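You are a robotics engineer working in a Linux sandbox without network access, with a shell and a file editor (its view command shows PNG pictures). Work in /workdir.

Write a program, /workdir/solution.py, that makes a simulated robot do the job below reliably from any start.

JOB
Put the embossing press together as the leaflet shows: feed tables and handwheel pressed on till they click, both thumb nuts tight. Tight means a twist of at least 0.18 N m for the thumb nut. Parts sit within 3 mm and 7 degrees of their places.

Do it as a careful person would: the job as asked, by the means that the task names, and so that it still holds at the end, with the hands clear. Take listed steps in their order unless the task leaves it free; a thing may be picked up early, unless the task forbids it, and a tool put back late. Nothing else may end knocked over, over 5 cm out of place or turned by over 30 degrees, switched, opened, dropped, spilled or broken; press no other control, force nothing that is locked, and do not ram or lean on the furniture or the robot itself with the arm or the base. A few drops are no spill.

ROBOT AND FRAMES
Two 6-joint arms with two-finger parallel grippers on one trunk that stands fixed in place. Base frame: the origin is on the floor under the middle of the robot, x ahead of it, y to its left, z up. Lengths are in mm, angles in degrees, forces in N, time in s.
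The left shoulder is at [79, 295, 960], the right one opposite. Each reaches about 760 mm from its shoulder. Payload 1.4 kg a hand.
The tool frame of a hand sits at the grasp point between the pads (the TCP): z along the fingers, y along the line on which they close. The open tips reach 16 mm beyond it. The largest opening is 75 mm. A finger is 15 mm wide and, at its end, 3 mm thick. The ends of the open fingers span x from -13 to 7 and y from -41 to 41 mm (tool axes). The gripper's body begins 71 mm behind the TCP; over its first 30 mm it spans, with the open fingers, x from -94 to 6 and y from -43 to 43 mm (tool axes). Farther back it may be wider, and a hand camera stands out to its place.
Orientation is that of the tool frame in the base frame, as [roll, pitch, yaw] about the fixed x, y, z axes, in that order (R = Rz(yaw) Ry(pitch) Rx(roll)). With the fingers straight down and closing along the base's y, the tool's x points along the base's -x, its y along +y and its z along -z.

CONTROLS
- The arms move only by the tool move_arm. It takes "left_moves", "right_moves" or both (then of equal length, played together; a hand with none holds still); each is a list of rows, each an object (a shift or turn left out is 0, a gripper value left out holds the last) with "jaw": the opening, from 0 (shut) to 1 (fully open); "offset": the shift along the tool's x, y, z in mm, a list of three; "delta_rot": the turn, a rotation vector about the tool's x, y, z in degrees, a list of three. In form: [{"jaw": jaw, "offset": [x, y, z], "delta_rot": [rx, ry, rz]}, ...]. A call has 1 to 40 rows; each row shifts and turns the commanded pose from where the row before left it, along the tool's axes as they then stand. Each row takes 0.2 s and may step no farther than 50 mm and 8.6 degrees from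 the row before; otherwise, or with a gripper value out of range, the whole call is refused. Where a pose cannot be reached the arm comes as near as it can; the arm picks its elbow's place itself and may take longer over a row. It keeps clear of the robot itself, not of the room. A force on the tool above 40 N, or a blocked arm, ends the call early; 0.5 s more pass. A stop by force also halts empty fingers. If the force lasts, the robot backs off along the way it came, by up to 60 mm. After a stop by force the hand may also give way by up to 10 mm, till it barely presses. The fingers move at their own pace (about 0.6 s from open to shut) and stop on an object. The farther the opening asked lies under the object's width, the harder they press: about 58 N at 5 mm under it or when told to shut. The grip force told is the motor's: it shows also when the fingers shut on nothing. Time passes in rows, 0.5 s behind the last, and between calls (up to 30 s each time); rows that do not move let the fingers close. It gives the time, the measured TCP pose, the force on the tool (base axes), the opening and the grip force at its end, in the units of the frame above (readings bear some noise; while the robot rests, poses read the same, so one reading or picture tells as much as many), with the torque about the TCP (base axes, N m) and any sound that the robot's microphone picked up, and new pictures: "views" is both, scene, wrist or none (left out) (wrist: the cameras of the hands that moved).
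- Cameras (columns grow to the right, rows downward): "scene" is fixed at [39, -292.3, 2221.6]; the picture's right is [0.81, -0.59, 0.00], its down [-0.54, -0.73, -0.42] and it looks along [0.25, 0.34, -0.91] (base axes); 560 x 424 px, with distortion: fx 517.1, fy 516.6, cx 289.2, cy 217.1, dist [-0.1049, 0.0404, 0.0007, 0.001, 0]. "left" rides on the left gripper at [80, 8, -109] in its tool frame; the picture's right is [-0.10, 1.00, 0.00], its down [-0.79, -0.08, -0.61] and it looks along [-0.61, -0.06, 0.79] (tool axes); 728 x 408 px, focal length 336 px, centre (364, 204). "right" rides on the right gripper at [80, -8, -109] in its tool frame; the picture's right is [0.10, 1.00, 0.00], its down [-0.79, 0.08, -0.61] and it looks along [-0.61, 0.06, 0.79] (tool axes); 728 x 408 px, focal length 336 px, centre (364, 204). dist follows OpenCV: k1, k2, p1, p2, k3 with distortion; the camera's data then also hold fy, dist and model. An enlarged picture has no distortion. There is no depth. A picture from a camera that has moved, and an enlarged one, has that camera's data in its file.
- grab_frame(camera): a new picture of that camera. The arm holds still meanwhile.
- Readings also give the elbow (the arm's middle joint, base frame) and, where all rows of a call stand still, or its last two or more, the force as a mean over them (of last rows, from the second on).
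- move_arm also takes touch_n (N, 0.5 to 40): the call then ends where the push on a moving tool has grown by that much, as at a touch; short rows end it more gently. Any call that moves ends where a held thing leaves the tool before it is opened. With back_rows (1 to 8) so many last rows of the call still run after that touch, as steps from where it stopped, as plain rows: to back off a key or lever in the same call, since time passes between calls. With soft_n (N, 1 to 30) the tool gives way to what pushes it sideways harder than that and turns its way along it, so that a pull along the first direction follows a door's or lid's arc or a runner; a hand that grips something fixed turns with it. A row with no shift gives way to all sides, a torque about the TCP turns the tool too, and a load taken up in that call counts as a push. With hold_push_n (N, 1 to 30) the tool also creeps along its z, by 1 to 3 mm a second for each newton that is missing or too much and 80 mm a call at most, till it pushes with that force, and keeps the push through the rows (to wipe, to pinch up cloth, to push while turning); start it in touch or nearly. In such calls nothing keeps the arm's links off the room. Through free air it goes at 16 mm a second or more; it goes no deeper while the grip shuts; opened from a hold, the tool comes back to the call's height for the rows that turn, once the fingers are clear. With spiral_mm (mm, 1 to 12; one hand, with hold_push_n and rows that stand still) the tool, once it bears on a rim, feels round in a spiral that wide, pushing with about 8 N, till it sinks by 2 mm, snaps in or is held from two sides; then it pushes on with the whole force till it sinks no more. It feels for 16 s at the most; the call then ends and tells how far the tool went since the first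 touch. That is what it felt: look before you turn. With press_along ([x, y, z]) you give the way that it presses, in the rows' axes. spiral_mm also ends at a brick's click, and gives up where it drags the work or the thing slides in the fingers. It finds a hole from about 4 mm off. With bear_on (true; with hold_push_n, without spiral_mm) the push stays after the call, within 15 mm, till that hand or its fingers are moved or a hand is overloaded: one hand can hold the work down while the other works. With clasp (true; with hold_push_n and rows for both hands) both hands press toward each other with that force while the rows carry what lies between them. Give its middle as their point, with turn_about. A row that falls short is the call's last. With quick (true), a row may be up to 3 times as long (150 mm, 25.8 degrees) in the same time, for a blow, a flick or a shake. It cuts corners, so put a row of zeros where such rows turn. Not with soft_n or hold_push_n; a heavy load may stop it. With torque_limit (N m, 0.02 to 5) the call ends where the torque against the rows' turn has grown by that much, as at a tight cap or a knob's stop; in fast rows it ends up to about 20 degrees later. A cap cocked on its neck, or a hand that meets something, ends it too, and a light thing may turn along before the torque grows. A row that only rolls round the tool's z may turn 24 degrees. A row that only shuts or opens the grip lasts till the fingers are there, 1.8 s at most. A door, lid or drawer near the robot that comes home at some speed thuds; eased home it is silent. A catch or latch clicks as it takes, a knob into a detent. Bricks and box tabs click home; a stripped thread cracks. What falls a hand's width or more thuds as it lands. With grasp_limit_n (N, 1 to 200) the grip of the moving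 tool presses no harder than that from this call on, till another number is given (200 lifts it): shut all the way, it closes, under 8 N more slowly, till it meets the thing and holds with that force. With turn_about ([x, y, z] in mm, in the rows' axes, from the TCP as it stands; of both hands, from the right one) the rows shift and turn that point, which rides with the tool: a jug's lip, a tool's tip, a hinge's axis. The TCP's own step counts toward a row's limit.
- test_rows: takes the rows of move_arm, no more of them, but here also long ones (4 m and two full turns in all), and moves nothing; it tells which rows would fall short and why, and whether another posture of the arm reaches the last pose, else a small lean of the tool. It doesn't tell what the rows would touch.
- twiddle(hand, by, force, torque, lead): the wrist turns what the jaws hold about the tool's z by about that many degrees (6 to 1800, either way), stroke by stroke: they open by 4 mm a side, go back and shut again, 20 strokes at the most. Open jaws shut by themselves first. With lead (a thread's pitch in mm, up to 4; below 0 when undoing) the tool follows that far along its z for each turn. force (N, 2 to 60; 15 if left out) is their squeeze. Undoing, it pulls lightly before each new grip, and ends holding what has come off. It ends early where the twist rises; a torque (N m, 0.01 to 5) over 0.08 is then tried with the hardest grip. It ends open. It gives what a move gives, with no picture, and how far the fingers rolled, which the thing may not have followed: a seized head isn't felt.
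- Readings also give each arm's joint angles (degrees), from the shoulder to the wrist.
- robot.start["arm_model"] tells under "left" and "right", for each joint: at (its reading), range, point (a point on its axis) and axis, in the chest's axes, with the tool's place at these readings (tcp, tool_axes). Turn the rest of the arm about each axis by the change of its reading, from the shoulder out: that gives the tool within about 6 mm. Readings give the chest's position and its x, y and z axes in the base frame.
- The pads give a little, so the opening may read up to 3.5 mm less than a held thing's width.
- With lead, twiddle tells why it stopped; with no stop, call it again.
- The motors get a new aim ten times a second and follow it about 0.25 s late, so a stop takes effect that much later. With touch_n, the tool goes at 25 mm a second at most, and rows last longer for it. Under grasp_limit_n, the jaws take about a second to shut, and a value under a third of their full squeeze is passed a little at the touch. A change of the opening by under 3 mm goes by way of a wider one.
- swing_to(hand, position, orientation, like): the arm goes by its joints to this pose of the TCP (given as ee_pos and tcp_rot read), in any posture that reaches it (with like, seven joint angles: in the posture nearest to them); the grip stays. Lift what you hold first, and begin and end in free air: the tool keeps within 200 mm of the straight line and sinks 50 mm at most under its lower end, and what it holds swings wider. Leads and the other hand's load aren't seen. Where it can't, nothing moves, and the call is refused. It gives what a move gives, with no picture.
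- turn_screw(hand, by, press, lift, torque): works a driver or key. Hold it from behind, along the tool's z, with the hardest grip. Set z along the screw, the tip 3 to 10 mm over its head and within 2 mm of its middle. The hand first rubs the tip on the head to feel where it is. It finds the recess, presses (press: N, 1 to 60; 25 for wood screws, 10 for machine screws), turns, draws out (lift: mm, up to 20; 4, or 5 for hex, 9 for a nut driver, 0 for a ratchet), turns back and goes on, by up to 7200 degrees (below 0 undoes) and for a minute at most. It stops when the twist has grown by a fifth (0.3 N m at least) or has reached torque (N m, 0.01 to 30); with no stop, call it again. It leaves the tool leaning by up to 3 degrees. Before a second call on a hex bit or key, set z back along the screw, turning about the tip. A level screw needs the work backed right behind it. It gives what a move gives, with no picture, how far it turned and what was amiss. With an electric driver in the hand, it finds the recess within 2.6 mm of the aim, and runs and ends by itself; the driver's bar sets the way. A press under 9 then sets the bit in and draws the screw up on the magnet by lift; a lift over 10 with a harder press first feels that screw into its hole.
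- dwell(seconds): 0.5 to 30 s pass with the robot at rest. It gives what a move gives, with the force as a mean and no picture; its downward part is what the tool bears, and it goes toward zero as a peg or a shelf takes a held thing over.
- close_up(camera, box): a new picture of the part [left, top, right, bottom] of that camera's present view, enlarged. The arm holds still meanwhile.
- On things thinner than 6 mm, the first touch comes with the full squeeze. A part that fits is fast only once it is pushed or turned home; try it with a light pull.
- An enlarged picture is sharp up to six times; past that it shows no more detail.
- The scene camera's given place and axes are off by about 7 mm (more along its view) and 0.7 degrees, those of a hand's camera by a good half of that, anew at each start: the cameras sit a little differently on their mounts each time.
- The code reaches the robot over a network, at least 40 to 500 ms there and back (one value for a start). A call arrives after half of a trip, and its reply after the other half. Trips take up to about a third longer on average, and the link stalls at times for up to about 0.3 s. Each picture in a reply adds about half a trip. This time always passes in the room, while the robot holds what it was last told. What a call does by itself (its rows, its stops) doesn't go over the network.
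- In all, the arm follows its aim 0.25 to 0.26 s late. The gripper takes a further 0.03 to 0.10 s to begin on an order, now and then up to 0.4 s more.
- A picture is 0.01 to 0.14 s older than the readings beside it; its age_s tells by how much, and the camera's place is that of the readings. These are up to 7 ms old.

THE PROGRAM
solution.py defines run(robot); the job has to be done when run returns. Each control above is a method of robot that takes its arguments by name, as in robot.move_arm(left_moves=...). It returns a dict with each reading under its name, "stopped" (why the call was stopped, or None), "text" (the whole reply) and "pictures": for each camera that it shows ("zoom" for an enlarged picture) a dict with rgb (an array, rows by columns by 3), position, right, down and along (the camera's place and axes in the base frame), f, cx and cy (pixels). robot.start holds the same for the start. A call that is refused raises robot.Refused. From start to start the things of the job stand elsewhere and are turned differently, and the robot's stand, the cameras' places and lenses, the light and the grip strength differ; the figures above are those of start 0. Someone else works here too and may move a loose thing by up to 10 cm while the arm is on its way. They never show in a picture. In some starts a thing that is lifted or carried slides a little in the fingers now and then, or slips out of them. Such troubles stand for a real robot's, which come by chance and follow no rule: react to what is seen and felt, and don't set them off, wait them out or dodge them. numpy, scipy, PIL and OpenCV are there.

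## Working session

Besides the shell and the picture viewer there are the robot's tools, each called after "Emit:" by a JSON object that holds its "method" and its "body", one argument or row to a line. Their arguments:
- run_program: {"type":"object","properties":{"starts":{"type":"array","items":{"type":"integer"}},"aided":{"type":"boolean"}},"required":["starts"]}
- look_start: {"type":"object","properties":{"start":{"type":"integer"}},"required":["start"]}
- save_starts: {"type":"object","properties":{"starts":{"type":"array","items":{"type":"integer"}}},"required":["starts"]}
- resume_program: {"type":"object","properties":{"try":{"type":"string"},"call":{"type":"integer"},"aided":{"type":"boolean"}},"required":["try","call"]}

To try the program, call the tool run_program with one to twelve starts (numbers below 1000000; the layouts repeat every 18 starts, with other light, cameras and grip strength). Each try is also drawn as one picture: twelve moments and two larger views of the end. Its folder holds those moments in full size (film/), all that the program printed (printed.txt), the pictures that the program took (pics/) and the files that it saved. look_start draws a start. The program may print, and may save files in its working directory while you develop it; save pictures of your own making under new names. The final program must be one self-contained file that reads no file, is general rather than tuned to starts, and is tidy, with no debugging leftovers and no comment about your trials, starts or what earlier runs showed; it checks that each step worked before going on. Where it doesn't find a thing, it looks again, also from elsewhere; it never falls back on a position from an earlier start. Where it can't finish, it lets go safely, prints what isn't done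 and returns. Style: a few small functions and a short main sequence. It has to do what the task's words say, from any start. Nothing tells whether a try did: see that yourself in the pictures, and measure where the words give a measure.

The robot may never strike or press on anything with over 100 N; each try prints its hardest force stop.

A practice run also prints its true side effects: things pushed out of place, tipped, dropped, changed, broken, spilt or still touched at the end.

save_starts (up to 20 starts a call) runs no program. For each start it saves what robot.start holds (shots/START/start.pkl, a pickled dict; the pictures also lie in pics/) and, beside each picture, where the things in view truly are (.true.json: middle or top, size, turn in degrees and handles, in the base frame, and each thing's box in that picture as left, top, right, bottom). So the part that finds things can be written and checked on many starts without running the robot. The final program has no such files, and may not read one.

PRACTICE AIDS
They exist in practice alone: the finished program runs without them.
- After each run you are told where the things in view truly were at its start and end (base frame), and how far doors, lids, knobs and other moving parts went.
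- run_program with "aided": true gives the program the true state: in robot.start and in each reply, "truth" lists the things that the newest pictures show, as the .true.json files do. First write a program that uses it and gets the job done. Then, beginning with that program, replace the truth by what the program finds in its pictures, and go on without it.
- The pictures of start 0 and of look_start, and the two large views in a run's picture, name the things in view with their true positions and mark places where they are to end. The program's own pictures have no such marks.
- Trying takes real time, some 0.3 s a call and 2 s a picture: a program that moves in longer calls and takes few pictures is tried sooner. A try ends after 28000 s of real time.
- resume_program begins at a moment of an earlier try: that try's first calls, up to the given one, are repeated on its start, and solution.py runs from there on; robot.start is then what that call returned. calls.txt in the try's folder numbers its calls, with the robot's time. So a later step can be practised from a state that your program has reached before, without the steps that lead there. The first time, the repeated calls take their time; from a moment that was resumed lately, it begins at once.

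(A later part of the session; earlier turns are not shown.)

Emit:
{"method": "run_program", "body": {
  "starts": [12,30,48,66,84,102,120,174]
}}

```text
start 12: the program ran to its end; ended at 343 s after 153 calls; force stops 0; side effects: none; picture: runs/013_start12/film.png
truly, at the start (base frame, mm): press frame middle [380.0, 0.0, 814.0], turned -90.0 degrees; steel roller middle [351.0, 182.0, 780.0], turned 180.0 degrees; brass roller middle [416.0, 190.0, 780.0], turned 180.0 degrees; bearing block middle [224.0, -40.0, 770.0], turned -100.0 degrees; bearing block middle [398.0, -98.0, 775.0], turned -174.0 degrees; bridge bar middle [420.0, -195.0, 778.0], turned -90.0 degrees; feed table middle [222.0, 217.0, 780.0], turned -177.0 degrees; thumb nut middle [286.0, -198.0, 774.0], turned 142.0 degrees; feed table middle [262.0, 38.0, 781.0], turned 121.0 degrees; thumb nut middle [226.0, -174.0, 770.0], turned 59.0 degrees; handwheel middle [341.0, -245.0, 790.0], turned 180.0 degrees; grey kit board middle [345.0, 0.0, 765.0], turned -90.0 degrees; rest block middle [420.0, -195.0, 773.0], turned -90.0 degrees; cutting plate middle [545.0, 181.0, 761.0], turned -85.0 degrees; tag die middle [512.0, -149.0, 764.0], turned -98.0 degrees; tree die middle [517.0, -203.0, 764.0], turned -84.0 degrees
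truly, at the end (base frame, mm): press frame middle [380.0, 0.0, 814.0], turned -90.0 degrees; steel roller middle [351.0, 182.0, 780.0], turned 180.0 degrees; brass roller middle [416.0, 190.0, 780.0], turned 180.0 degrees; bearing block middle [224.0, -40.0, 770.0], turned -100.0 degrees; bearing block middle [398.0, -98.0, 775.0], turned -174.0 degrees; bridge bar middle [420.0, -195.0, 778.0], turned -90.0 degrees; feed table middle [222.0, 217.0, 780.0], turned -177.0 degrees; thumb nut middle [286.0, -198.0, 774.0], turned 142.0 degrees; feed table middle [343.0, 0.0, 797.0], turned 90.0 degrees; thumb nut middle [226.0, -174.0, 770.0], turned 59.0 degrees; handwheel middle [341.0, -245.0, 790.0], turned 180.0 degrees; grey kit board middle [345.0, 0.0, 765.0], turned -90.0 degrees; frosted plastic shim middle [565.0, -35.0, 760.0], turned -97.0 degrees; rest block middle [420.0, -195.0, 773.0], turned -90.0 degrees; tag die middle [512.0, -149.0, 764.0], turned -98.0 degrees; cutting plate middle [545.0, 181.0, 761.0], turned -85.0 degrees

start 30: the program ran to its end; ended at 215 s after 84 calls; force stops 0; side effects: none; picture: runs/013_start30/film.png
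truly, at the start (base frame, mm): press frame middle [380.0, 0.0, 814.0], turned -90.0 degrees; steel roller middle [351.0, 182.0, 780.0], turned 180.0 degrees; brass roller middle [416.0, 190.0, 780.0], turned 180.0 degrees; bearing block middle [224.0, -40.0, 770.0], turned -100.0 degrees; bearing block middle [398.0, -98.0, 775.0], turned -174.0 degrees; bridge bar middle [420.0, -195.0, 778.0], turned -90.0 degrees; feed table middle [222.0, 217.0, 780.0], turned -177.0 degrees; thumb nut middle [286.0, -198.0, 774.0], turned 142.0 degrees; feed table middle [262.0, 38.0, 781.0], turned 121.0 degrees; thumb nut middle [226.0, -174.0, 770.0], turned 59.0 degrees; handwheel middle [341.0, -245.0, 790.0], turned 180.0 degrees; grey kit board middle [345.0, 0.0, 765.0], turned -90.0 degrees; rest block middle [420.0, -195.0, 773.0], turned -90.0 degrees; cutting plate middle [545.0, 181.0, 761.0], turned -85.0 degrees; tag die middle [512.0, -149.0, 764.0], turned -98.0 degrees; tree die middle [517.0, -203.0, 764.0], turned -84.0 degrees
truly, at the end (base frame, mm): press frame middle [379.0, 1.0, 814.0], turned -91.0 degrees; steel roller middle [351.0, 182.0, 780.0], turned 180.0 degrees; brass roller middle [416.0, 190.0, 780.0], turned 180.0 degrees; bearing block middle [224.0, -40.0, 770.0], turned -100.0 degrees; bearing block middle [398.0, -98.0, 775.0], turned -174.0 degrees; bridge bar middle [420.0, -195.0, 778.0], turned -90.0 degrees; feed table middle [222.0, 217.0, 780.0], turned -177.0 degrees; thumb nut middle [286.0, -198.0, 774.0], turned 142.0 degrees; feed table middle [341.0, 7.0, 801.0], turned 94.0 degrees; thumb nut middle [226.0, -174.0, 770.0], turned 59.0 degrees; handwheel middle [341.0, -245.0, 790.0], turned 180.0 degrees; grey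 kit board middle [345.0, 0.0, 765.0], turned -90.0 degrees; cutting plate middle [545.0, 181.0, 761.0], turned -85.0 degrees; frosted plastic shim middle [565.0, -35.0, 760.0], turned -97.0 degrees; tag die middle [512.0, -149.0, 764.0], turned -98.0 degrees; rest block middle [420.0, -195.0, 773.0], turned -90.0 degrees

start 48: the program ran to its end; ended at 63 s after 26 calls; force stops 0; side effects: none; picture: runs/013_start48/film.png
truly, at the start (base frame, mm): press frame middle [380.0, 0.0, 814.0], turned -90.0 degrees; steel roller middle [351.0, 182.0, 780.0], turned 180.0 degrees; brass roller middle [416.0, 190.0, 780.0], turned 180.0 degrees; bearing block middle [224.0, -40.0, 770.0], turned -100.0 degrees; bearing block middle [398.0, -98.0, 775.0], turned -174.0 degrees; bridge bar middle [420.0, -195.0, 778.0], turned -90.0 degrees; feed table middle [222.0, 217.0, 780.0], turned -177.0 degrees; thumb nut middle [286.0, -198.0, 774.0], turned 142.0 degrees; feed table middle [262.0, 38.0, 781.0], turned 121.0 degrees; thumb nut middle [226.0, -174.0, 770.0], turned 59.0 degrees; handwheel middle [341.0, -245.0, 790.0], turned 180.0 degrees; rest block middle [420.0, -195.0, 773.0], turned -90.0 degrees; grey kit board middle [345.0, 0.0, 765.0], turned -90.0 degrees; tag die middle [512.0, -149.0, 764.0], turned -98.0 degrees; tree die middle [517.0, -203.0, 764.0], turned -84.0 degrees; die tray middle [540.0, -175.0, 765.0], turned -87.0 degrees
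truly, at the end (base frame, mm): press frame middle [392.0, 31.0, 814.0], turned -137.0 degrees; steel roller middle [351.0, 182.0, 780.0], turned 180.0 degrees; brass roller middle [416.0, 190.0, 780.0], turned 180.0 degrees; bearing block middle [224.0, -40.0, 770.0], turned -100.0 degrees; bearing block middle [394.0, -101.0, 775.0], turned -169.0 degrees; bridge bar middle [420.0, -195.0, 778.0], turned -90.0 degrees; feed table middle [222.0, 217.0, 780.0], turned -177.0 degrees; thumb nut middle [286.0, -198.0, 774.0], turned 142.0 degrees; feed table middle [262.0, 38.0, 781.0], turned 121.0 degrees; thumb nut middle [226.0, -174.0, 770.0], turned 59.0 degrees; handwheel middle [341.0, -245.0, 790.0], turned 180.0 degrees; grey kit board middle [345.0, 0.0, 765.0], turned -90.0 degrees; press leaflet middle [380.0, 540.0, 893.0], turned -68.0 degrees; rest block middle [420.0, -195.0, 773.0], turned -90.0 degrees; tag die middle [512.0, -149.0, 764.0], turned -98.0 degrees; frosted plastic shim middle [565.0, -35.0, 760.0], turned -97.0 degrees

start 66: the program ran to its end; ended at 166 s after 72 calls; force stops 0; side effects: none; picture: runs/013_start66/film.png
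truly, at the start (base frame, mm): press frame middle [380.0, 0.0, 814.0], turned -90.0 degrees; steel roller middle [351.0, 182.0, 780.0], turned 180.0 degrees; brass roller middle [416.0, 190.0, 780.0], turned 180.0 degrees; bearing block middle [224.0, -40.0, 770.0], turned -100.0 degrees; bearing block middle [398.0, -98.0, 775.0], turned -174.0 degrees; bridge bar middle [420.0, -195.0, 778.0], turned -90.0 degrees; feed table middle [222.0, 217.0, 780.0], turned -177.0 degrees; thumb nut middle [286.0, -198.0, 774.0], turned 142.0 degrees; feed table middle [262.0, 38.0, 781.0], turned 121.0 degrees; thumb nut middle [226.0, -174.0, 770.0], turned 59.0 degrees; handwheel middle [341.0, -245.0, 790.0], turned 180.0 degrees; grey kit board middle [345.0, 0.0, 765.0], turned -90.0 degrees; rest block middle [420.0, -195.0, 773.0], turned -90.0 degrees; cutting plate middle [545.0, 181.0, 761.0], turned -85.0 degrees; tag die middle [512.0, -149.0, 764.0], turned -98.0 degrees; tree die middle [517.0, -203.0, 764.0], turned -84.0 degrees
truly, at the end (base frame, mm): press frame middle [380.0, 0.0, 814.0], turned -90.0 degrees; steel roller middle [380.0, -8.0, 798.0], turned 180.0 degrees; brass roller middle [380.0, 1.0, 826.0], turned -162.0 degrees; bearing block middle [224.0, -40.0, 770.0], turned -100.0 degrees; bearing block middle [380.0, -51.0, 812.0], turned -90.0 degrees; bridge bar middle [420.0, -195.0, 778.0], turned -90.0 degrees; thumb nut middle [286.0, -198.0, 774.0], turned 142.0 degrees; feed table middle [262.0, 38.0, 781.0], turned 121.0 degrees; thumb nut middle [226.0, -174.0, 770.0], turned 59.0 degrees; handwheel middle [341.0, -245.0, 790.0], turned 180.0 degrees; grey kit board middle [345.0, 0.0, 765.0], turned -90.0 degrees; frosted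 plastic shim middle [565.0, -35.0, 760.0], turned -97.0 degrees; rest block middle [420.0, -195.0, 773.0], turned -90.0 degrees; tag die middle [512.0, -149.0, 764.0], turned -98.0 degrees; die tray middle [540.0, -175.0, 765.0], turned -87.0 degrees; star die middle [570.0, -148.0, 764.0], turned -78.0 degrees

start 84: the program ran to its end; ended at 310 s after 112 calls; force stops 0; side effects: none; picture: runs/013_start84/film.png
truly, at the start (base frame, mm): press frame middle [380.0, 0.0, 814.0], turned -90.0 degrees; steel roller middle [351.0, 182.0, 780.0], turned 180.0 degrees; brass roller middle [416.0, 190.0, 780.0], turned -180.0 degrees; bearing block middle [224.0, -40.0, 770.0], turned -100.0 degrees; bearing block middle [398.0, -98.0, 775.0], turned -174.0 degrees; bridge bar middle [420.0, -195.0, 778.0], turned -90.0 degrees; feed table middle [222.0, 217.0, 780.0], turned -177.0 degrees; thumb nut middle [286.0, -198.0, 774.0], turned 142.0 degrees; feed table middle [262.0, 38.0, 781.0], turned 121.0 degrees; thumb nut middle [226.0, -174.0, 770.0], turned 59.0 degrees; handwheel middle [341.0, -245.0, 790.0], turned 180.0 degrees; grey kit board middle [345.0, 0.0, 765.0], turned -90.0 degrees; rest block middle [420.0, -195.0, 773.0], turned -90.0 degrees; cutting plate middle [545.0, 181.0, 761.0], turned -85.0 degrees; tag die middle [512.0, -149.0, 764.0], turned -98.0 degrees; tree die middle [517.0, -203.0, 764.0], turned -84.0 degrees
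truly, at the end (base frame, mm): press frame middle [381.0, 0.0, 814.0], turned -90.0 degrees; steel roller middle [351.0, 182.0, 780.0], turned 180.0 degrees; brass roller middle [416.0, 190.0, 780.0], turned 180.0 degrees; bearing block middle [224.0, -40.0, 770.0], turned -100.0 degrees; bearing block middle [398.0, -98.0, 775.0], turned -174.0 degrees; bridge bar middle [381.0, 0.0, 843.0], turned -90.0 degrees; feed table middle [222.0, 217.0, 780.0], turned -178.0 degrees; thumb nut middle [394.0, -50.0, 861.0], turned -140.0 degrees; feed table middle [262.0, 38.0, 781.0], turned 121.0 degrees; thumb nut middle [226.0, -174.0, 770.0], turned 59.0 degrees; handwheel middle [341.0, -245.0, 790.0], turned 180.0 degrees; grey kit board middle [345.0, 0.0, 765.0], turned -90.0 degrees; rest block middle [413.0, -196.0, 773.0], turned -90.0 degrees; tag die middle [512.0, -149.0, 764.0], turned -98.0 degrees; press leaflet middle [380.0, 540.0, 893.0], turned -68.0 degrees; frosted plastic shim middle [565.0, -35.0, 760.0], turned -97.0 degrees

start 102: the program crashed; ended at 97 s after 37 calls; force stops 0; side effects: press block1 is still touched; picture: runs/013_start102/film.png
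truly, at the start (base frame, mm): press frame middle [380.0, 0.0, 814.0], turned -90.0 degrees; steel roller middle [351.0, 182.0, 780.0], turned 180.0 degrees; brass roller middle [416.0, 190.0, 780.0], turned 180.0 degrees; bearing block middle [224.0, -40.0, 770.0], turned -100.0 degrees; bearing block middle [398.0, -98.0, 775.0], turned -174.0 degrees; bridge bar middle [420.0, -195.0, 778.0], turned -90.0 degrees; feed table middle [222.0, 217.0, 780.0], turned -177.0 degrees; thumb nut middle [286.0, -198.0, 774.0], turned 142.0 degrees; feed table middle [262.0, 38.0, 781.0], turned 121.0 degrees; thumb nut middle [226.0, -174.0, 770.0], turned 59.0 degrees; handwheel middle [341.0, -245.0, 790.0], turned 180.0 degrees; grey kit board middle [345.0, 0.0, 765.0], turned -90.0 degrees; rest block middle [420.0, -195.0, 773.0], turned -90.0 degrees; cutting plate middle [545.0, 181.0, 761.0], turned -85.0 degrees; tag die middle [512.0, -149.0, 764.0], turned -98.0 degrees; tree die middle [517.0, -203.0, 764.0], turned -84.0 degrees
truly, at the end (base frame, mm): press frame middle [380.0, 0.0, 814.0], turned -90.0 degrees; steel roller middle [380.0, -7.0, 798.0], turned -180.0 degrees; brass roller middle [416.0, 190.0, 780.0], turned 180.0 degrees; bearing block middle [393.0, -101.0, 898.0], turned -174.0 degrees; bridge bar middle [420.0, -195.0, 778.0], turned -90.0 degrees; thumb nut middle [286.0, -198.0, 774.0], turned 142.0 degrees; feed table middle [262.0, 38.0, 781.0], turned 121.0 degrees; thumb nut middle [226.0, -174.0, 770.0], turned 59.0 degrees; handwheel middle [341.0, -245.0, 790.0], turned 180.0 degrees; rest block middle [420.0, -195.0, 773.0], turned -90.0 degrees; grey kit board middle [345.0, 0.0, 765.0], turned -90.0 degrees; tag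 die middle [512.0, -149.0, 764.0], turned -98.0 degrees; tree die middle [517.0, -203.0, 764.0], turned -84.0 degrees; press leaflet middle [380.0, 540.0, 893.0], turned -68.0 degrees; die tray middle [540.0, -175.0, 765.0], turned -87.0 degrees; star die middle [570.0, -148.0, 764.0], turned -78.0 degrees
Traceback (most recent call last):
  File "solution.py", line 757, in run
    b = W.P['b1']; h, g, _ = choose([R], b, SEAT['block']); pick(h, b, g); travel(h, moved(h.pose, [-60,80,0])); h.glide([moved(h.pose, -UP*(h.pose@b.grip)[2,3]+UP*777)], 15); h.follow([], opening=40, rest=2); b.T = h.pose@b.grip; b.grip = h.held = None
                                                                           ~~~~~~^^^^^^^^^^^^^^^^^^^^^^^^^^^^^^
  File "solution.py", line 557, in travel
    assert h.margin(T) > 0, (h.solve(T), T[:3,3])
           ^^^^^^^^^^^^^^^
AssertionError: (array([ 39.89,  25.76,  89.74,  69.1 ,   1.82, 124.68]), array([333.35, -22.38, 904.29]))

start 120: the program ran to its end; ended at 297 s after 112 calls; force stops 0; side effects: none; picture: runs/013_start120/film.png
truly, at the start (base frame, mm): press frame middle [380.0, 0.0, 814.0], turned -90.0 degrees; steel roller middle [351.0, 182.0, 780.0], turned 180.0 degrees; brass roller middle [416.0, 190.0, 780.0], turned 180.0 degrees; bearing block middle [224.0, -40.0, 770.0], turned -100.0 degrees; bearing block middle [398.0, -98.0, 775.0], turned -174.0 degrees; bridge bar middle [420.0, -195.0, 778.0], turned -90.0 degrees; feed table middle [222.0, 217.0, 780.0], turned -177.0 degrees; thumb nut middle [286.0, -198.0, 774.0], turned 142.0 degrees; feed table middle [262.0, 38.0, 781.0], turned 121.0 degrees; thumb nut middle [226.0, -174.0, 770.0], turned 59.0 degrees; handwheel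 middle [341.0, -245.0, 790.0], turned 180.0 degrees; rest block middle [420.0, -195.0, 773.0], turned -90.0 degrees; grey kit board middle [345.0, 0.0, 765.0], turned -90.0 degrees; tag die middle [512.0, -149.0, 764.0], turned -98.0 degrees; tree die middle [517.0, -203.0, 764.0], turned -84.0 degrees; cutting plate middle [545.0, 181.0, 761.0], turned -85.0 degrees
truly, at the end (base frame, mm): press frame middle [380.0, 0.0, 814.0], turned -90.0 degrees; steel roller middle [351.0, 182.0, 780.0], turned 180.0 degrees; brass roller middle [416.0, 190.0, 780.0], turned -180.0 degrees; bearing block middle [224.0, -40.0, 770.0], turned -100.0 degrees; bearing block middle [404.0, -99.0, 775.0], turned 180.0 degrees; bridge bar middle [380.0, 0.0, 843.0], turned -90.0 degrees; feed table middle [222.0, 217.0, 780.0], turned -177.0 degrees; thumb nut middle [352.0, -87.0, 774.0], turned -133.0 degrees; feed table middle [262.0, 38.0, 781.0], turned 121.0 degrees; thumb nut middle [226.0, -174.0, 770.0], turned 59.0 degrees; handwheel middle [341.0, -245.0, 790.0], turned 180.0 degrees; grey kit board middle [345.0, 0.0, 765.0], turned -90.0 degrees; rest block middle [414.0, -196.0, 773.0], turned -90.0 degrees; press leaflet middle [380.0, 540.0, 893.0], turned -68.0 degrees; tag die middle [512.0, -149.0, 764.0], turned -98.0 degrees; frosted plastic shim middle [565.0, -35.0, 760.0], turned -97.0 degrees

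start 174: the program ran to its end; ended at 60 s after 26 calls; force stops 0; side effects: none; picture: runs/013_start174/film.png
truly, at the start (base frame, mm): press frame middle [380.0, 0.0, 814.0], turned -90.0 degrees; steel roller middle [351.0, 182.0, 780.0], turned 180.0 degrees; brass roller middle [416.0, 190.0, 780.0], turned -180.0 degrees; bearing block middle [224.0, -40.0, 770.0], turned -100.0 degrees; bearing block middle [398.0, -98.0, 775.0], turned -174.0 degrees; bridge bar middle [420.0, -195.0, 778.0], turned -90.0 degrees; feed table middle [222.0, 217.0, 780.0], turned -177.0 degrees; thumb nut middle [286.0, -198.0, 774.0], turned 142.0 degrees; feed table middle [262.0, 38.0, 781.0], turned 121.0 degrees; thumb nut middle [226.0, -174.0, 770.0], turned 59.0 degrees; handwheel middle [341.0, -245.0, 790.0], turned 180.0 degrees; grey kit board middle [345.0, 0.0, 765.0], turned -90.0 degrees; rest block middle [420.0, -195.0, 773.0], turned -90.0 degrees; cutting plate middle [545.0, 181.0, 761.0], turned -85.0 degrees; tag die middle [512.0, -149.0, 764.0], turned -98.0 degrees; tree die middle [517.0, -203.0, 764.0], turned -84.0 degrees
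truly, at the end (base frame, mm): press frame middle [394.0, 39.0, 814.0], turned -136.0 degrees; steel roller middle [350.0, 182.0, 780.0], turned 180.0 degrees; brass roller middle [415.0, 190.0, 780.0], turned -180.0 degrees; bearing block middle [224.0, -40.0, 770.0], turned -100.0 degrees; bearing block middle [398.0, -98.0, 775.0], turned -174.0 degrees; bridge bar middle [420.0, -195.0, 778.0], turned -90.0 degrees; feed table middle [222.0, 217.0, 780.0], turned -177.0 degrees; thumb nut middle [286.0, -198.0, 774.0], turned 142.0 degrees; feed table middle [262.0, 38.0, 781.0], turned 121.0 degrees; thumb nut middle [226.0, -174.0, 770.0], turned 59.0 degrees; handwheel middle [341.0, -245.0, 790.0], turned 180.0 degrees; grey kit board middle [345.0, 0.0, 765.0], turned -90.0 degrees; press leaflet middle [380.0, 540.0, 893.0], turned -68.0 degrees; rest block middle [420.0, -195.0, 773.0], turned -90.0 degrees; frosted plastic shim middle [565.0, -35.0, 760.0], turned -97.0 degrees; tag die middle [512.0, -149.0, 764.0], turned -98.0 degrees
```

```bash
cd /workdir/runs; grep -v "^   land" 013_start12/log.txt | cut -c1-170 | head -120
```

```text
calib left 0 0.73 [ -4.4  -18.61   2.    -3.68   0.19   0.37] bias [ 0.13  1.04 -1.22  2.41 -2.65  0.46]
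calib left -90 0.72 [-1.28  2.2  -0.72 -0.2  -0.13  0.02] bias [ 0.04  1.33 -1.74  2.67 -2.66  0.33]
plan table left 2.39 40 [-10.56   0.    10.86] z [-0.   -0.17 -0.98] x [ 0.    0.98 -0.17] [-52.48  23.22 121.32  23.26   3.8    6.12] [-47.08  36.76  95.36  38.27   9.46
pick table 0.83 [-1.69 -5.93 -0.51 -1.01 -0.39  0.19]
shut 39.3 51.2 [ 0.4 -0.7  2.7] [-0.4   0.69 -0.82 -0.09 -0.05  0.  ]
lifted 39.3 [-0.2  1.3 -2.6] None
measure t1a 0.81 [ 0.22  0.02  1.35 -0.27 -0.05 -0.31] 0.66 [-1.87 -3.96 -0.17 -0.49 -0.18  0.01]
   off seat [-4.12  1.34 15.31  0.28  0.5   0.1 ]
measure hover 0.89 [-0.18 -0.09  0.22 -0.12 -0.06 -0.04] 0.67 [ 0.15  0.23 -0.34  0.07 -0.06  0.01]
   off seat [ 0.44  0.17  7.25  0.04 -0.34  0.11]
      >> ['heard: snap']
PECK 0 [ 0.53 -0.19 -0.95 -0.05 -0.14  0.09] [-0.3  0.4  3. ]
measure t1in 0.86 [ 0.    0.06 -0.02 -0.06 -0.06 -0.12] 0.67 [-0.02  0.29 -0.23  0.03 -0.08  0.02]
   off seat [ 0.79 -0.08 -0.65 -0.09 -0.22  0.2 ]
      >> ['heard: pop']
measure hover 0.87 [-0.01 -0.01  0.1  -0.04 -0.09  0.02] 0.68 [ 0.23 -0.49  0.33 -0.    0.07 -0.14]
   off seat [ 0.12 -0.1   9.62  0.38 -0.31 -0.09]
PECK 0 [-2.   -2.12  3.79 -0.19  0.09  0.07] [-1.3  0.8  5. ]
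measure hover 0.88 [-0.02  0.    0.05 -0.03 -0.04 -0.03] 0.68 [-0.03  0.41  0.15  0.05  0.03  0.02]
   off seat [ 1.38 -0.05  8.17  0.15 -0.4  -0.04]
      >> ['heard: snap']
PECK 0.8 [-1.15  1.4  -0.92  0.14 -0.2   0.15] [-0.3 -1.   2.5]
measure t1in 0.86 [-0.01 -0.01 -0.03  0.01 -0.12  0.05] 0.67 [ 1.54  2.18 -0.17  0.1  -0.05  0.24]
   off seat [ 0.84 -0.13 -0.69  0.09 -0.42 -0.14]
      >> ['heard: pop']
measure hover 0.85 [-0.05 -0.01  0.08 -0.01 -0.09 -0.06] 0.66 [-1.78 -2.43 -0.14 -0.16  0.09 -0.35]
   off seat [-1.44  1.6   6.69 -0.18 -0.04  0.69]
PECK 0 [-2.25  0.03  2.87  0.09  0.46 -0.07] [-2.5  2.5  4.3]
measure hover 0.89 [ 0.12 -0.04 -0.19  0.16  0.04  0.14] 0.68 [ 0.13  0.09  0.12 -0.03 -0.04  0.06]
   off seat [-0.65  0.65  7.38 -0.09 -0.17 -0.07]
PECK 0.8 [-2.11  0.11  3.04 -0.08  0.43 -0.19] [ 2.5 -2.8  6. ]
measure hover 0.9 [-0.05  0.05  0.07 -0.03  0.04 -0.12] 0.67 [-0.05 -0.16  0.27  0.08 -0.01 -0.06]
   off seat [ 0.99 -0.44  6.83 -0.08  0.08 -0.09]
PECK -0.8 [ 0.66  0.1  -0.55  0.03 -0.02  0.23] [-0.5  0.7  3.2]
measure t1in 0.86 [ 0.08 -0.01 -0.09 -0.    0.03  0.06] 0.67 [ 0.51  0.52 -0.7  -0.04 -0.    0.12]
   off seat [ 1.04 -0.41  0.22  0.05  0.05  0.06]
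      >> ['heard: snap']
press 5 [ 0.42 -0.45 -1.08 -0.05  0.05  0.04] [-0.2  1.4  5. ] [-0.41, -0.22, -0.04]
press 10 [ 0.83 -1.04 -1.79 -0.05  0.05  0.04] [0.4 0.  8.6] [-0.36, -0.33, -0.09]
press 15 [ 0.2  -1.27 -2.49 -0.06  0.15 -0.07] [-0.5  0.5 12.5] [-0.45, -0.26, -0.03]
press 20 [ 0.16 -1.88 -3.09 -0.15  0.35 -0.09] [-1.   1.2 16.6] [-0.44, -0.23, 0.01]
press 25 [-1.36 -1.21 -3.79 -0.34  0.35  0.17] [-1.7  1.3 19.4] [-0.47, -0.34, -0.03]
press 30 [-1.21 -3.99 -5.49 -0.63  0.65 -0.1 ] [-0.4  0.7 22.7] [-0.51, -0.2, -0.03]
press 35 [-4.22 -4.67 -8.69 -1.02  1.05  0.12] [-1.2  1.  26.9] [-0.5, -0.15, 0.02]
measure t1d 0.85 [-0.04  0.04 -0.08 -0.07 -0.54 -0.03] 0.67 [ 0.88  1.8  -0.37  0.09  0.02  0.25]
   off seat [ 0.65 -0.13 -0.64  0.22 -0.58  0.08]
open [ 0.2 -1.   2.6] []
      >> ['heard: pop']
up [ 1.6 -0.5 -0.7] ['heard: pop']
check 0.71 0.96 [-0.02  0.38  1.63  0.17 -0.01  0.26]
plan table left 2.03 58 [-0.   -7.44 10.86] z [ 0.18 -0.01 -0.98] x [-0.98  0.   -0.18] [-37.95  -8.63 161.44  11.31   4.76  49.29] [-38.73  51.26  68.95  49.25  -3.3  -3
      >> ["left hand out of reach, approached as far as the arm can: row 5 (row 5: the arm would meet the robot's body; short by 6.0 mm and 0.0 degrees)"]
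pick table 0.75 [-0.33 -2.92  4.08 -0.65  0.1  -0.35]
      >> ["left hand out of reach, approached as far as the arm can: row 1 (row 1: the arm would meet the robot's body; short by 6.0 mm and 1.0 degrees)"]
shut 0.2 39.8 [ 0.1 -1.9  0.5] [ 0.09 -0.2  -0.76 -0.2   0.1  -0.02]
lifted 0.2 [ 1.4  2.1 -1.9] None
      >> ['left hand out of reach, approached as far as the arm can: row 2 (row 2: joint 4 at its end (1 is at the shoulder); short by 8.0 mm and 0.0 degrees)']
measure t2a 0.11 [ 3.68 -0.56 -0.22 -0.11  2.18 -0.61] 0.85 [ 2.36  8.2  -0.22  1.63  0.83  0.59]
   off seat [ 13.46  14.13 126.38   3.25  -4.96  -0.22]
      >> ['left hand out of reach, approached as far as the arm can: row 1 (row 1: joint 4 at its end (1 is at the shoulder); short by 19.0 mm and 1.0 degrees)']
measure hover 0.14 [ 2.17 -0.09  0.15 -0.79  1.59  0.82] 0.9 [ 0.93 -0.01  0.07  0.04  0.18  0.06]
   off seat [ 14.7   13.19 126.3    2.19  -4.3   -0.94]
PECK 0 [ -9.7  -16.66  60.09  -3.74   1.11  -0.6 ] [ 4.8 -4.1  1. ]
measure hover 0.19 [-0.36  0.07 -0.06  0.32  1.21 -0.8 ] 0.67 [-1.33 -2.64 -1.3  -1.26 -1.33 -0.58]
   off seat [-7.72 -9.61 75.54 -5.38  1.19  0.69]
      >> ['left hand out of reach, approached as far as the arm can: row 2 (row 2: joint 4 at its end (1 is at the shoulder); short by 24.0 mm and 1.0 degrees)']
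PECK 0.8 [ -2.82  -1.36 122.29  -3.7   -0.67   0.59] [-8.5  6.  -5.7]
      >> ['left hand out of reach, approached as far as the arm can: row 1 (row 1: joint 4 at its end (1 is at the shoulder); short by 23.0 mm and 1.0 degrees)']
measure hover 0.21 [ 3.85  0.09  1.18 -0.12 -1.3   0.68] 0.75 [-1.87  3.55 -0.45  0.42  0.58  0.27]
   off seat [  1.02  -3.43 122.75  -1.5   -1.01  -0.35]
PECK -0.8 [-12.62 -23.6   62.32  -5.61   2.33  -0.49] [ 1.5 -1.   0.7]
measure hover 0.14 [-2.02  0.19  0.02  0.44  1.6  -0.6 ] 0.69 [ 1.5  -3.57  0.46 -0.47 -0.57 -0.33]
   off seat [-12.33 -18.34  80.54  -6.37   1.15   0.36]
PECK 1.6 [-10.49 -16.04 118.96  -5.88   0.56   0.35] [ 3.6 -1.8  1.3]
      >> ['left hand out of reach, approached as far as the arm can: row 1 (row 1: joint 4 at its end (1 is at the shoulder); short by 24.0 mm and 1.0 degrees)']
measure hover 0.32 [-1.48  0.14  0.53 -0.05 -3.29  0.38] 0.76 [-2.89  2.22  0.13  0.2   0.48  0.21]
   off seat [ -5.51  -8.43 124.73  -1.    -0.41  -0.21]
PECK -1.6 [-16.19 -21.62  60.44  -4.71   2.44  -0.21] [ 4.8 -3.   1. ]
measure hover 0.21 [-1.    0.12  0.76  0.48 11.45 -1.12] 0.67 [ 2.83 -2.47 -0.04 -0.28 -0.54 -0.17]
   off seat [-15.41 -19.84  71.37 -15.9    1.53   0.85]
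      >> ['left hand out of reach, approached as far as the arm can: row 2 (row 2: joint 4 at its end (1 is at the shoulder); short by 20.0 mm and 2.0 degrees)']
PECK 0 [-15.   -19.42 130.74 -13.92  -0.25   0.55] [-6.2  4.9 -3.9]
measure t2in 0.26 [-1.8   0.09  0.51 -0.23 -7.26  0.58] 0.74 [-2.15  1.84 -0.83  0.24  0.43 -0.13]
   off seat [-13.94 -16.6  131.45  -6.23  -0.22   0.15]
      >> ['left hand out of reach, approached as far as the arm can: row 1 (row 1: joint 4 at its end (1 is at the shoulder); short by 25.0 mm and 3.0 degrees)']
measure hover 0.32 [-2.64 -0.01 -0.58  0.01 -6.62  0.1 ] 0.76 [ 0.57  0.26  0.07  0.01 -0.04  0.13]
   off seat [-13.81 -14.12 132.48   0.45  -0.28   0.02]
PECK 0 [-15.52 -20.64  67.1   -3.05   1.7   -0.07] [ 0.7 -0.8  0.3]
measure hover 0.17 [-1.58 -0.17  0.58 -0.19  3.23 -0.69] 0.67 [ 1.2  -2.19  0.37 -0.24 -0.28 -0.03]
   off seat [-14.83 -16.91  77.16  -6.06   1.46   0.74]
      >> ['left hand out of reach, approached as far as the arm can: row 2 (row 2: joint 4 at its end (1 is at the shoulder); short by 32.0 mm and 1.0 degrees)']
PECK 0.8 [-11.35 -11.84 127.96  -3.68  -0.63   0.67] [-5.1  5.4 -4.2]
      >> ['left hand out of reach, approached as far as the arm can: row 1 (row 1: joint 4 at its end (1 is at the shoulder); short by 26.0 mm and 0.0 degrees)']
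measure hover 0.33 [ 0.01  0.17  0.34 -0.24 -2.76  0.73] 0.76 [ 2.08  0.24  2.99 -0.19 -0.19  0.06]
   off seat [ -8.89  -9.7  124.91  -0.7   -0.41  -0.01]
PECK -0.8 [-18.76 -27.    67.49  -4.39   2.37  -0.18] [ 4.  -3.4  0.4]
measure hover 0.18 [ 4.25  0.23  0.34  0.04  2.11 -0.07] 0.68 [-1.71 -0.42 -2.53  0.17  0.22 -0.07]
   off seat [-17.36 -27.71  80.3   -5.58   1.37   0.06]
PECK 1.6 [-24.37 -37.22 117.63  -6.57   1.97   0.05] [ 4.8 -4.1  1.8]
      >> ['left hand out of reach, approached as far as the arm can: row 1 (row 1: joint 4 at its end (1 is at the shoulder); short by 22.0 mm and 0.0 degrees)']
measure hover 0.21 [ 0.2   0.13  0.06 -0.01 -1.98 -0.15] 0.74 [-2.37  2.75 -0.59  0.29  0.34  0.01]
   off seat [-17.2  -28.42 128.91  -2.36   0.15   0.16]
PECK -1.6 [-17.47 -27.94  71.95  -3.56   1.35   0.02] [ 2.6 -3.   1. ]
measure hover 0.27 [ 2.5   0.87 -1.07  0.4  -1.64  0.33] 0.65 [ 3.04 -3.49  1.71 -0.4  -0.32  0.01]
   off seat [-18.86 -30.85  82.03  -1.72   0.67   0.24]
PECK 0 [-26.64 -40.96 121.03  -2.73   1.16   0.31] [ 1.9 -1.8  2.2]
measure t2in 0.22 [ 1.71 -0.1   0.43  0.35 -0.73 -0.02] 0.71 [-0.91  1.25 -1.32  0.18  0.17  0.07]
   off seat [-25.79 -42.1  121.65  -1.83   0.63   0.21]
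      >> ['left hand out of reach, approached as far as the arm can: row 1 (row 1: joint 4 at its end (1 is at the shoulder); short by 10.0 mm and 1.0 degrees)']
measure hover 0.21 [2.56 0.56 0.37 0.58 0.8  0.18] 0.7 [-2.98  3.32 -1.32  0.29  0.46  0.1 ]
   off seat [-24.9  -42.91 126.2   -2.09  -0.31  -0.05]
PECK 0 [-14.62 -32.05  89.83  -1.26  -0.7   -0.01] [-1.2  1.3 -0.4]
      >> ['left hand out of reach, approached as far as the arm can: row 2 (row 2: joint 4 at its end (1 is at the shoulder); short by 8.0 mm and 0.0 degrees)']
measure hover 0.18 [ 2.75  0.43  0.77 -0.22  1.33  0.41] 0.71 [ 1.1  -2.68  1.47 -0.26 -0.3  -0.17]
   off seat [-23.8  -45.26 133.49  -2.49  -0.85  -0.19]
PECK 0.8 [-12.76 -35.62  90.11  -1.45  -1.43  -0.1 ] [-2.1  2.4 -0.5]
measure hover 0.2 [ 1.83 -0.16 -0.66 -0.37  0.58  0.38] 0.67 [ 1.93 -1.14 -0.37  0.    0.01  0.05]
   off seat [-12.28 -34.98  98.31  -1.72  -1.1   -0.3 ]
PECK -0.8 [-20.23 -47.06 125.95  -2.62  -1.03  -0.25] [ 0.6 -0.3  0.1]
      >> ['left hand out of reach, approached as far as the arm can: row 2 (row 2: joint 4 at its end (1 is at the shoulder); short by 28.0 mm and 1.0 degrees)']
```

```bash
cd /workdir/runs && grep -v "^   land" 013_start30/log.txt | cut -c1-170 | head -70; echo; cat 013_start48/log.txt | cut -c1-170;  cat 013_start174/log.txt | cut -c1-170 | tail -12
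```

```text
calib left 0 0.76 [ -5.53 -18.23   2.48  -3.51   0.41   0.58] bias [ 0.21  0.94 -0.91  2.   -2.69  0.74]
calib left -90 0.73 [ 0.95  3.7  -0.91 -0.23 -0.48  0.29] bias [ 0.01  1.34 -1.62  2.47 -2.62  0.62]
plan table left 2.39 40 [-10.56   0.    10.86] z [-0.   -0.17 -0.98] x [ 0.    0.98 -0.17] [-52.46  23.21 121.2   23.46   3.76   5.83] [-47.05  36.75  95.24  38.46   9.42
pick table 0.84 [-2.05 -5.22 -0.28 -0.19  0.16  0.16]
shut 39.3 52.3 [ 0.8 -0.6  2.1] [ 0.    0.   -1.21  0.05 -0.09  0.02]
lifted 39.3 [-1.   2.4 -2.4] None
measure t1a 0.83 [ 0.4   0.24  0.12 -0.34  1.05 -0.22] 0.7 [-1.42 -3.45  0.47 -0.46 -0.58  0.04]
   off seat [-4.01  2.32 14.98 -0.24  1.48  0.11]
measure hover 0.91 [-0.51 -0.19  1.13 -0.28 -1.93 -0.34] 0.69 [ 1.    0.42  0.39  0.01 -0.15  0.16]
   off seat [ 1.96  0.25  8.92  0.19 -7.68  0.45]
DIP [-0.36 -0.85 -0.3  -0.07  0.14  0.05] [-4.4  4.1  2.8]
measure t1in 0.84 [ 0.08  0.01 -0.01 -0.1  -0.04  0.02] 0.7 [-0.81  0.52 -0.83  0.21  0.   -0.16]
   off seat [ 0.09 -0.02  0.51  0.04 -0.11  0.21]
measure hover 0.91 [-0.27 -0.08  0.3  -0.07 -0.01 -0.01] 0.7 [ 0.47 -0.82  0.89 -0.12  0.01 -0.  ]
   off seat [ 1.66 -1.    8.81 -0.1  -5.51  0.13]
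      >> ['heard: snap']
DIP [ 0.33 -1.08 -1.64  0.01 -0.   -0.08] [-2.4  4.5  2.4]
measure t1in 0.84 [ 0.07  0.06 -0.08 -0.05 -0.13 -0.08] 0.69 [-0.97  0.53 -1.03  0.08  0.2  -0.  ]
   off seat [ 0.75 -0.13 -0.7   0.24 -0.21  0.01]
      >> ['heard: pop']
measure hover 0.9 [ 0.33 -0.07  0.25  0.1   3.47 -0.21] 0.68 [-0.22  0.49  0.8  -0.07 -0.06 -1.03]
   off seat [ 4.04  0.07 11.89 -0.02 -2.67  1.21]
DIP [-2.13  0.42  3.06  0.13  0.34  0.14] [-3.3  3.1  3. ]
measure t1in 0.84 [ 0.08  0.03 -0.04  0.09  0.05  0.02] 0.7 [-0.14  0.06 -0.67  0.04 -0.04  0.05]
   off seat [-2.21  0.62  3.77  0.01  0.34  0.05]
press 5 [-2.52  0.68  3.57 -0.09  0.34  0.03] [-1.2 -0.4  4.6] [0.04, -0.03, 0.01]
press 10 [-3.09  0.68  2.45  0.01  0.64  0.04] [ 0.9 -0.9  9.9] [0.16, 0.02, -0.05]
press 15 [-3.89  0.42  1.86 -0.18  0.65  0.09] [ 2.4 -3.4 13. ] [0.24, -0.01, 0.02]
press 20 [-3.97 -0.7   1.17 -0.28  0.65  0.07] [ 2.3 -3.  16.8] [0.31, 0.02, 0.02]
press 25 [-5.02 -1.65  0.19 -0.37  0.95  0.03] [ 1.7 -1.9 20.2] [0.35, 0.04, -0.05]
press 30 [-7.13 -3.69 -2.1  -0.75  1.55  0.02] [ 0.6 -2.  22.3] [0.4, 0.01, 0.0]
press 35 [-7.03 -3.47 -3.82 -0.85  1.45 -0.1 ] [ 0.6 -4.  25.7] [0.52, 0.06, 0.04]
measure t1d 0.84 [ 0.02 -0.12  0.07  0.05  2.69  0.01] 0.69 [ 1.35  2.19  0.29 -0.01  0.04  0.24]
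   off seat [-2.69 -0.14  2.19 -0.16  3.05 -0.09]
open [0.2 0.6 0.5] []
up [ 2.5 -3.  -0.6] []
check 0.69 0.45 [-0.2  -0.03 -2.3   0.66  2.18 -0.07]
plan table left 2.02 58 [-0.   -7.44 10.86] z [ 0.18 -0.01 -0.98] x [-0.98  0.02 -0.18] [-37.92  -8.64 161.32  11.51   4.72  49.  ] [-38.61  50.91  69.34  49.    -3.4  -3
pick table 0.8 [-0.62 -1.8   3.93 -0.41 -0.05 -0.27]
      >> ["left hand out of reach, approached as far as the arm can: row 1 (row 1: the arm would meet the robot's body; short by 6.0 mm and 0.0 degrees)"]
shut 0.2 35.8 [-0.8 -0.3 -0.1] [-0.4   0.69 -2.22  0.09  0.2   0.05]
lifted 0.2 [-0.1 -0.1 -2.2] None
measure t2a 0.23 [-1.82  0.01 -0.45  0.2  -1.22 -0.7 ] 0.7 [-1.19  4.1  -1.19  0.47 -0.05 -0.02]
   off seat [-1.76  5.1  55.52  0.31 -0.12  0.81]
measure hover 0.31 [-1.41  0.07 -1.1   0.24  4.3  -0.55] 0.75 [ 0.29 -0.5   0.23  0.17  0.1   0.23]
   off seat [-5.46  8.22 55.44  4.46 -0.27  0.16]
DIP [-6.9   0.07 40.23 -0.46  0.61  0.15] [-1.7  0.7  0.7]
measure t2in 0.22 [-0.68  0.18  0.45  0.29  1.76 -0.76] 0.71 [ 0.02  0.59 -1.13 -0.09 -0.06 -0.03]
   off seat [-6.41  0.9  41.05 -2.28  0.28  0.88]
measure hover 0.24 [ 1.59 -0.06  0.69 -0.07 -3.53  0.3 ] 0.77 [ 0.48 -1.28  1.81  0.24 -0.02  0.06]
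   off seat [-6.64  5.79 52.64 12.33 -0.12 -0.05]
DIP [-8.31 -1.01 34.   -1.27  1.3   0.31] [ 2.1 -2.8  0.7]
measure t2in 0.18 [-1.99  0.29 -0.51  0.04  3.14 -0.24] 0.71 [-0.73  1.67 -1.31 -0.2   0.05 -0.15]
   off seat [-6.75  1.56 36.24 -4.36  1.49  0.78]
measure hover 0.27 [ 3.74 -0.07  0.81  0.17 -0.   -0.27] 0.75 [ 0.09 -1.4   1.31  0.08  0.32  0.17]
   off seat [-7.46  2.62 50.57  8.87  0.01  0.4 ]
DIP [-7.19 -1.28 39.88 -0.54  0.93 -0.23] [-0.8  1.2  0.6]
measure t2in 0.19 [-1.37  0.18  0.12  0.2   1.08 -0.37] 0.71 [ 0.78  1.82 -1.39 -0.06 -0.38 -0.06]
   off seat [-5.46 -0.22 41.26 -2.    0.74  0.17]
press 5 [-13.74  -8.4   70.33  -4.24   2.58   0.27] [-4.4  4.2 -0.9] [-0.04, -0.03, 0.02]
press 10 [-20.49 -14.92  60.86  -6.08   4.22   0.37] [ 2.9 -3.9  0.7] [0.02, 0.02, 0.03]
press 15 [-28.39 -22.57  44.59  -8.2    6.09   0.54] [ 5.4 -3.8  1. ] [0.03, 0.01, 0.04]
press 20 [-38.35 -32.36  31.2  -10.61   8.18   0.66] [ 3.5 -4.6  0.3] [0.04, 0.0, 0.01]
press 25 [-59.84 -57.44  29.26 -15.22  12.04   0.51] [ 2.6 -2.9  4.1] [0.08, 0.09, 0.01]
press 30 [-75.92 -69.11  10.76 -18.3   15.85   0.33] [0.8 0.2 0.5] [0.01, 0.06, 0.0]
press 35 [-87.1  -76.75   0.33 -20.09  18.05   0.35] [-0.6  2.6 -0.7] [-0.08, 0.04, 0.01]
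measure t2d 0.41 [ 3.12 -0.11  1.62  0.08 -2.5  -0.84] 0.69 [-3.11  2.16 -0.07  0.11  0.63 -0.1 ]
   off seat [-90.13 -76.91  36.35 -17.61  18.31   1.34]
open [-1.6  0.3 -1.5] []
      >> ['left hand out of reach, approached as far as the arm can: row 3 (row 3: joint 4 at its end (1 is at the shoulder); short by 8.0 mm and 0.0 degrees)']

calib right 0 0.73 [  5.2  -11.66   1.04  -2.08  -0.07  -0.92] bias [ 0.39 -0.72  1.24 -1.68 -1.49 -0.49]
calib right 90 0.73 [ 0.88  1.6  -0.07  0.01  0.09 -0.39] bias [ 0.34 -0.9   1.49 -1.75 -1.47 -0.76]
[34.14 44.45 76.88 59.83  1.47 35.24]
   land [-0.91  0.8   2.18  0.03  0.19  0.41] [ 0.13 -0.05 -0.4   0.58 -0.14 -0.28] [-0.9 -0.4  1.2] 
shut 11.9 [-1.9  1.5  0.6]
carry 4 [-0.59  0.81 -1.71  0.1   0.1   0.1 ] [ 0.   2.  -6.9] [-0.53, 0.17, 0.07]
carry 8 [-0.9   0.8  -1.22  0.1   0.1   0.1 ] [  0.4   0.9 -12.1] [-0.62, 0.28, 0.04]
carry 12 [-1.02  1.02 -0.92  0.2   0.2   0.01] [ -0.5   1.3 -15.9] [-0.59, 0.08, 0.03]
carry 14 [-1.12  0.91 -0.62  0.2   0.2   0.01] [  0.6   1.  -16.7] [-0.74, 0.09, -0.02]
carry 16 [-1.73 -0.19 -0.01  0.01  0.4   0.  ] [ -1.1  -0.8 -17.8] [-0.76, 0.09, -0.03]
carry 18 [-1.52  0.01  0.47  0.11  0.3   0.  ] [ -0.4   0.7 -18.6] [-0.82, 0.04, -0.05]
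lifted 0.69 frame [-0.45  1.69  4.03 -0.61  0.26 -0.7 ] in hand [-1.06  1.69 -0.55  0.72 -0.05  0.7 ]
carry 12 [-17.01  -2.91   0.65  -0.42   2.06   2.62] [-8.8 -6.2 -9.8] [-0.14, -0.23, 0.28]
carry 12 [-15.42  -2.26   0.76  -0.42   1.97   2.42] [ -6.2  -1.5 -11.1] [-0.39, -0.16, 0.33]
moved 0.68 frame [16.11 -0.26  3.75 -0.67  0.8   2.08] in hand [-1.56  1.94 -1.04  0.27 -1.16  0.34]
carry 12 [-13.     2.65  -0.56  -0.12   1.76   3.19] [  3.1   2.6 -11.2] [-0.26, 0.4, 0.32]
carry 12 [ -0.18 -15.04   2.36  -1.99   0.78  -0.9 ] [-4.6 -6.8 -9.5] [0.07, 0.36, -0.11]
turned 0.69 frame [ 11.92  36.09   5.1   -2.11  -0.21 -46.16] in hand [-0.65  2.28 -0.79 -0.13 -0.12  0.27]
end 0.21 frame [ -3.65  17.52  68.77  -6.84  -1.92 -48.51] in hand [ -2.47 -13.86  -0.21   2.02  -3.44   2.37]
      >> ['head pan, tilt: [-1.5, 65.7]']
carry 16 [-0.23 -0.25  2.    0.18 -0.08  0.1 ] [ -7.5  -3.9 -15.7] [-0.79, 0.1, 0.03]
moved 0.69 frame [30.3   2.09  5.15 -0.26 -0.06  0.22] in hand [-0.53  2.36 -1.11  0.44  0.02 -0.12]
      >> ['head pan, tilt: [-1.5, 65.7]']
carry 16 [ 3.98  0.43  0.53 -0.55 -0.77  1.16] [  5.6   2.1 -14.6] [-0.53, 0.43, 0.21]
      >> ['head pan, tilt: [-1.5, 65.7]']
carry 16 [ 1.91 -7.14  1.97 -0.78 -0.31 -0.95] [ -4.5  -5.9 -15. ] [-0.55, 0.45, -0.08]
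turned 0.68 frame [ 13.38  45.26   5.34  -0.     0.69 -45.8 ] in hand [ 0.69  2.74 -1.38 -0.06  1.4  -0.14]
      >> ['head pan, tilt: [-1.5, 65.7]']
      >> ['head pan, tilt: [-1.5, 65.7]']
      >> ['head pan, tilt: [-1.5, 65.7]']
end 0.21 frame [  0.23  27.23  71.42  -5.14  -0.31 -47.59] in hand [ -2.79 -13.42   0.07   3.39  -1.22   2.12]
```

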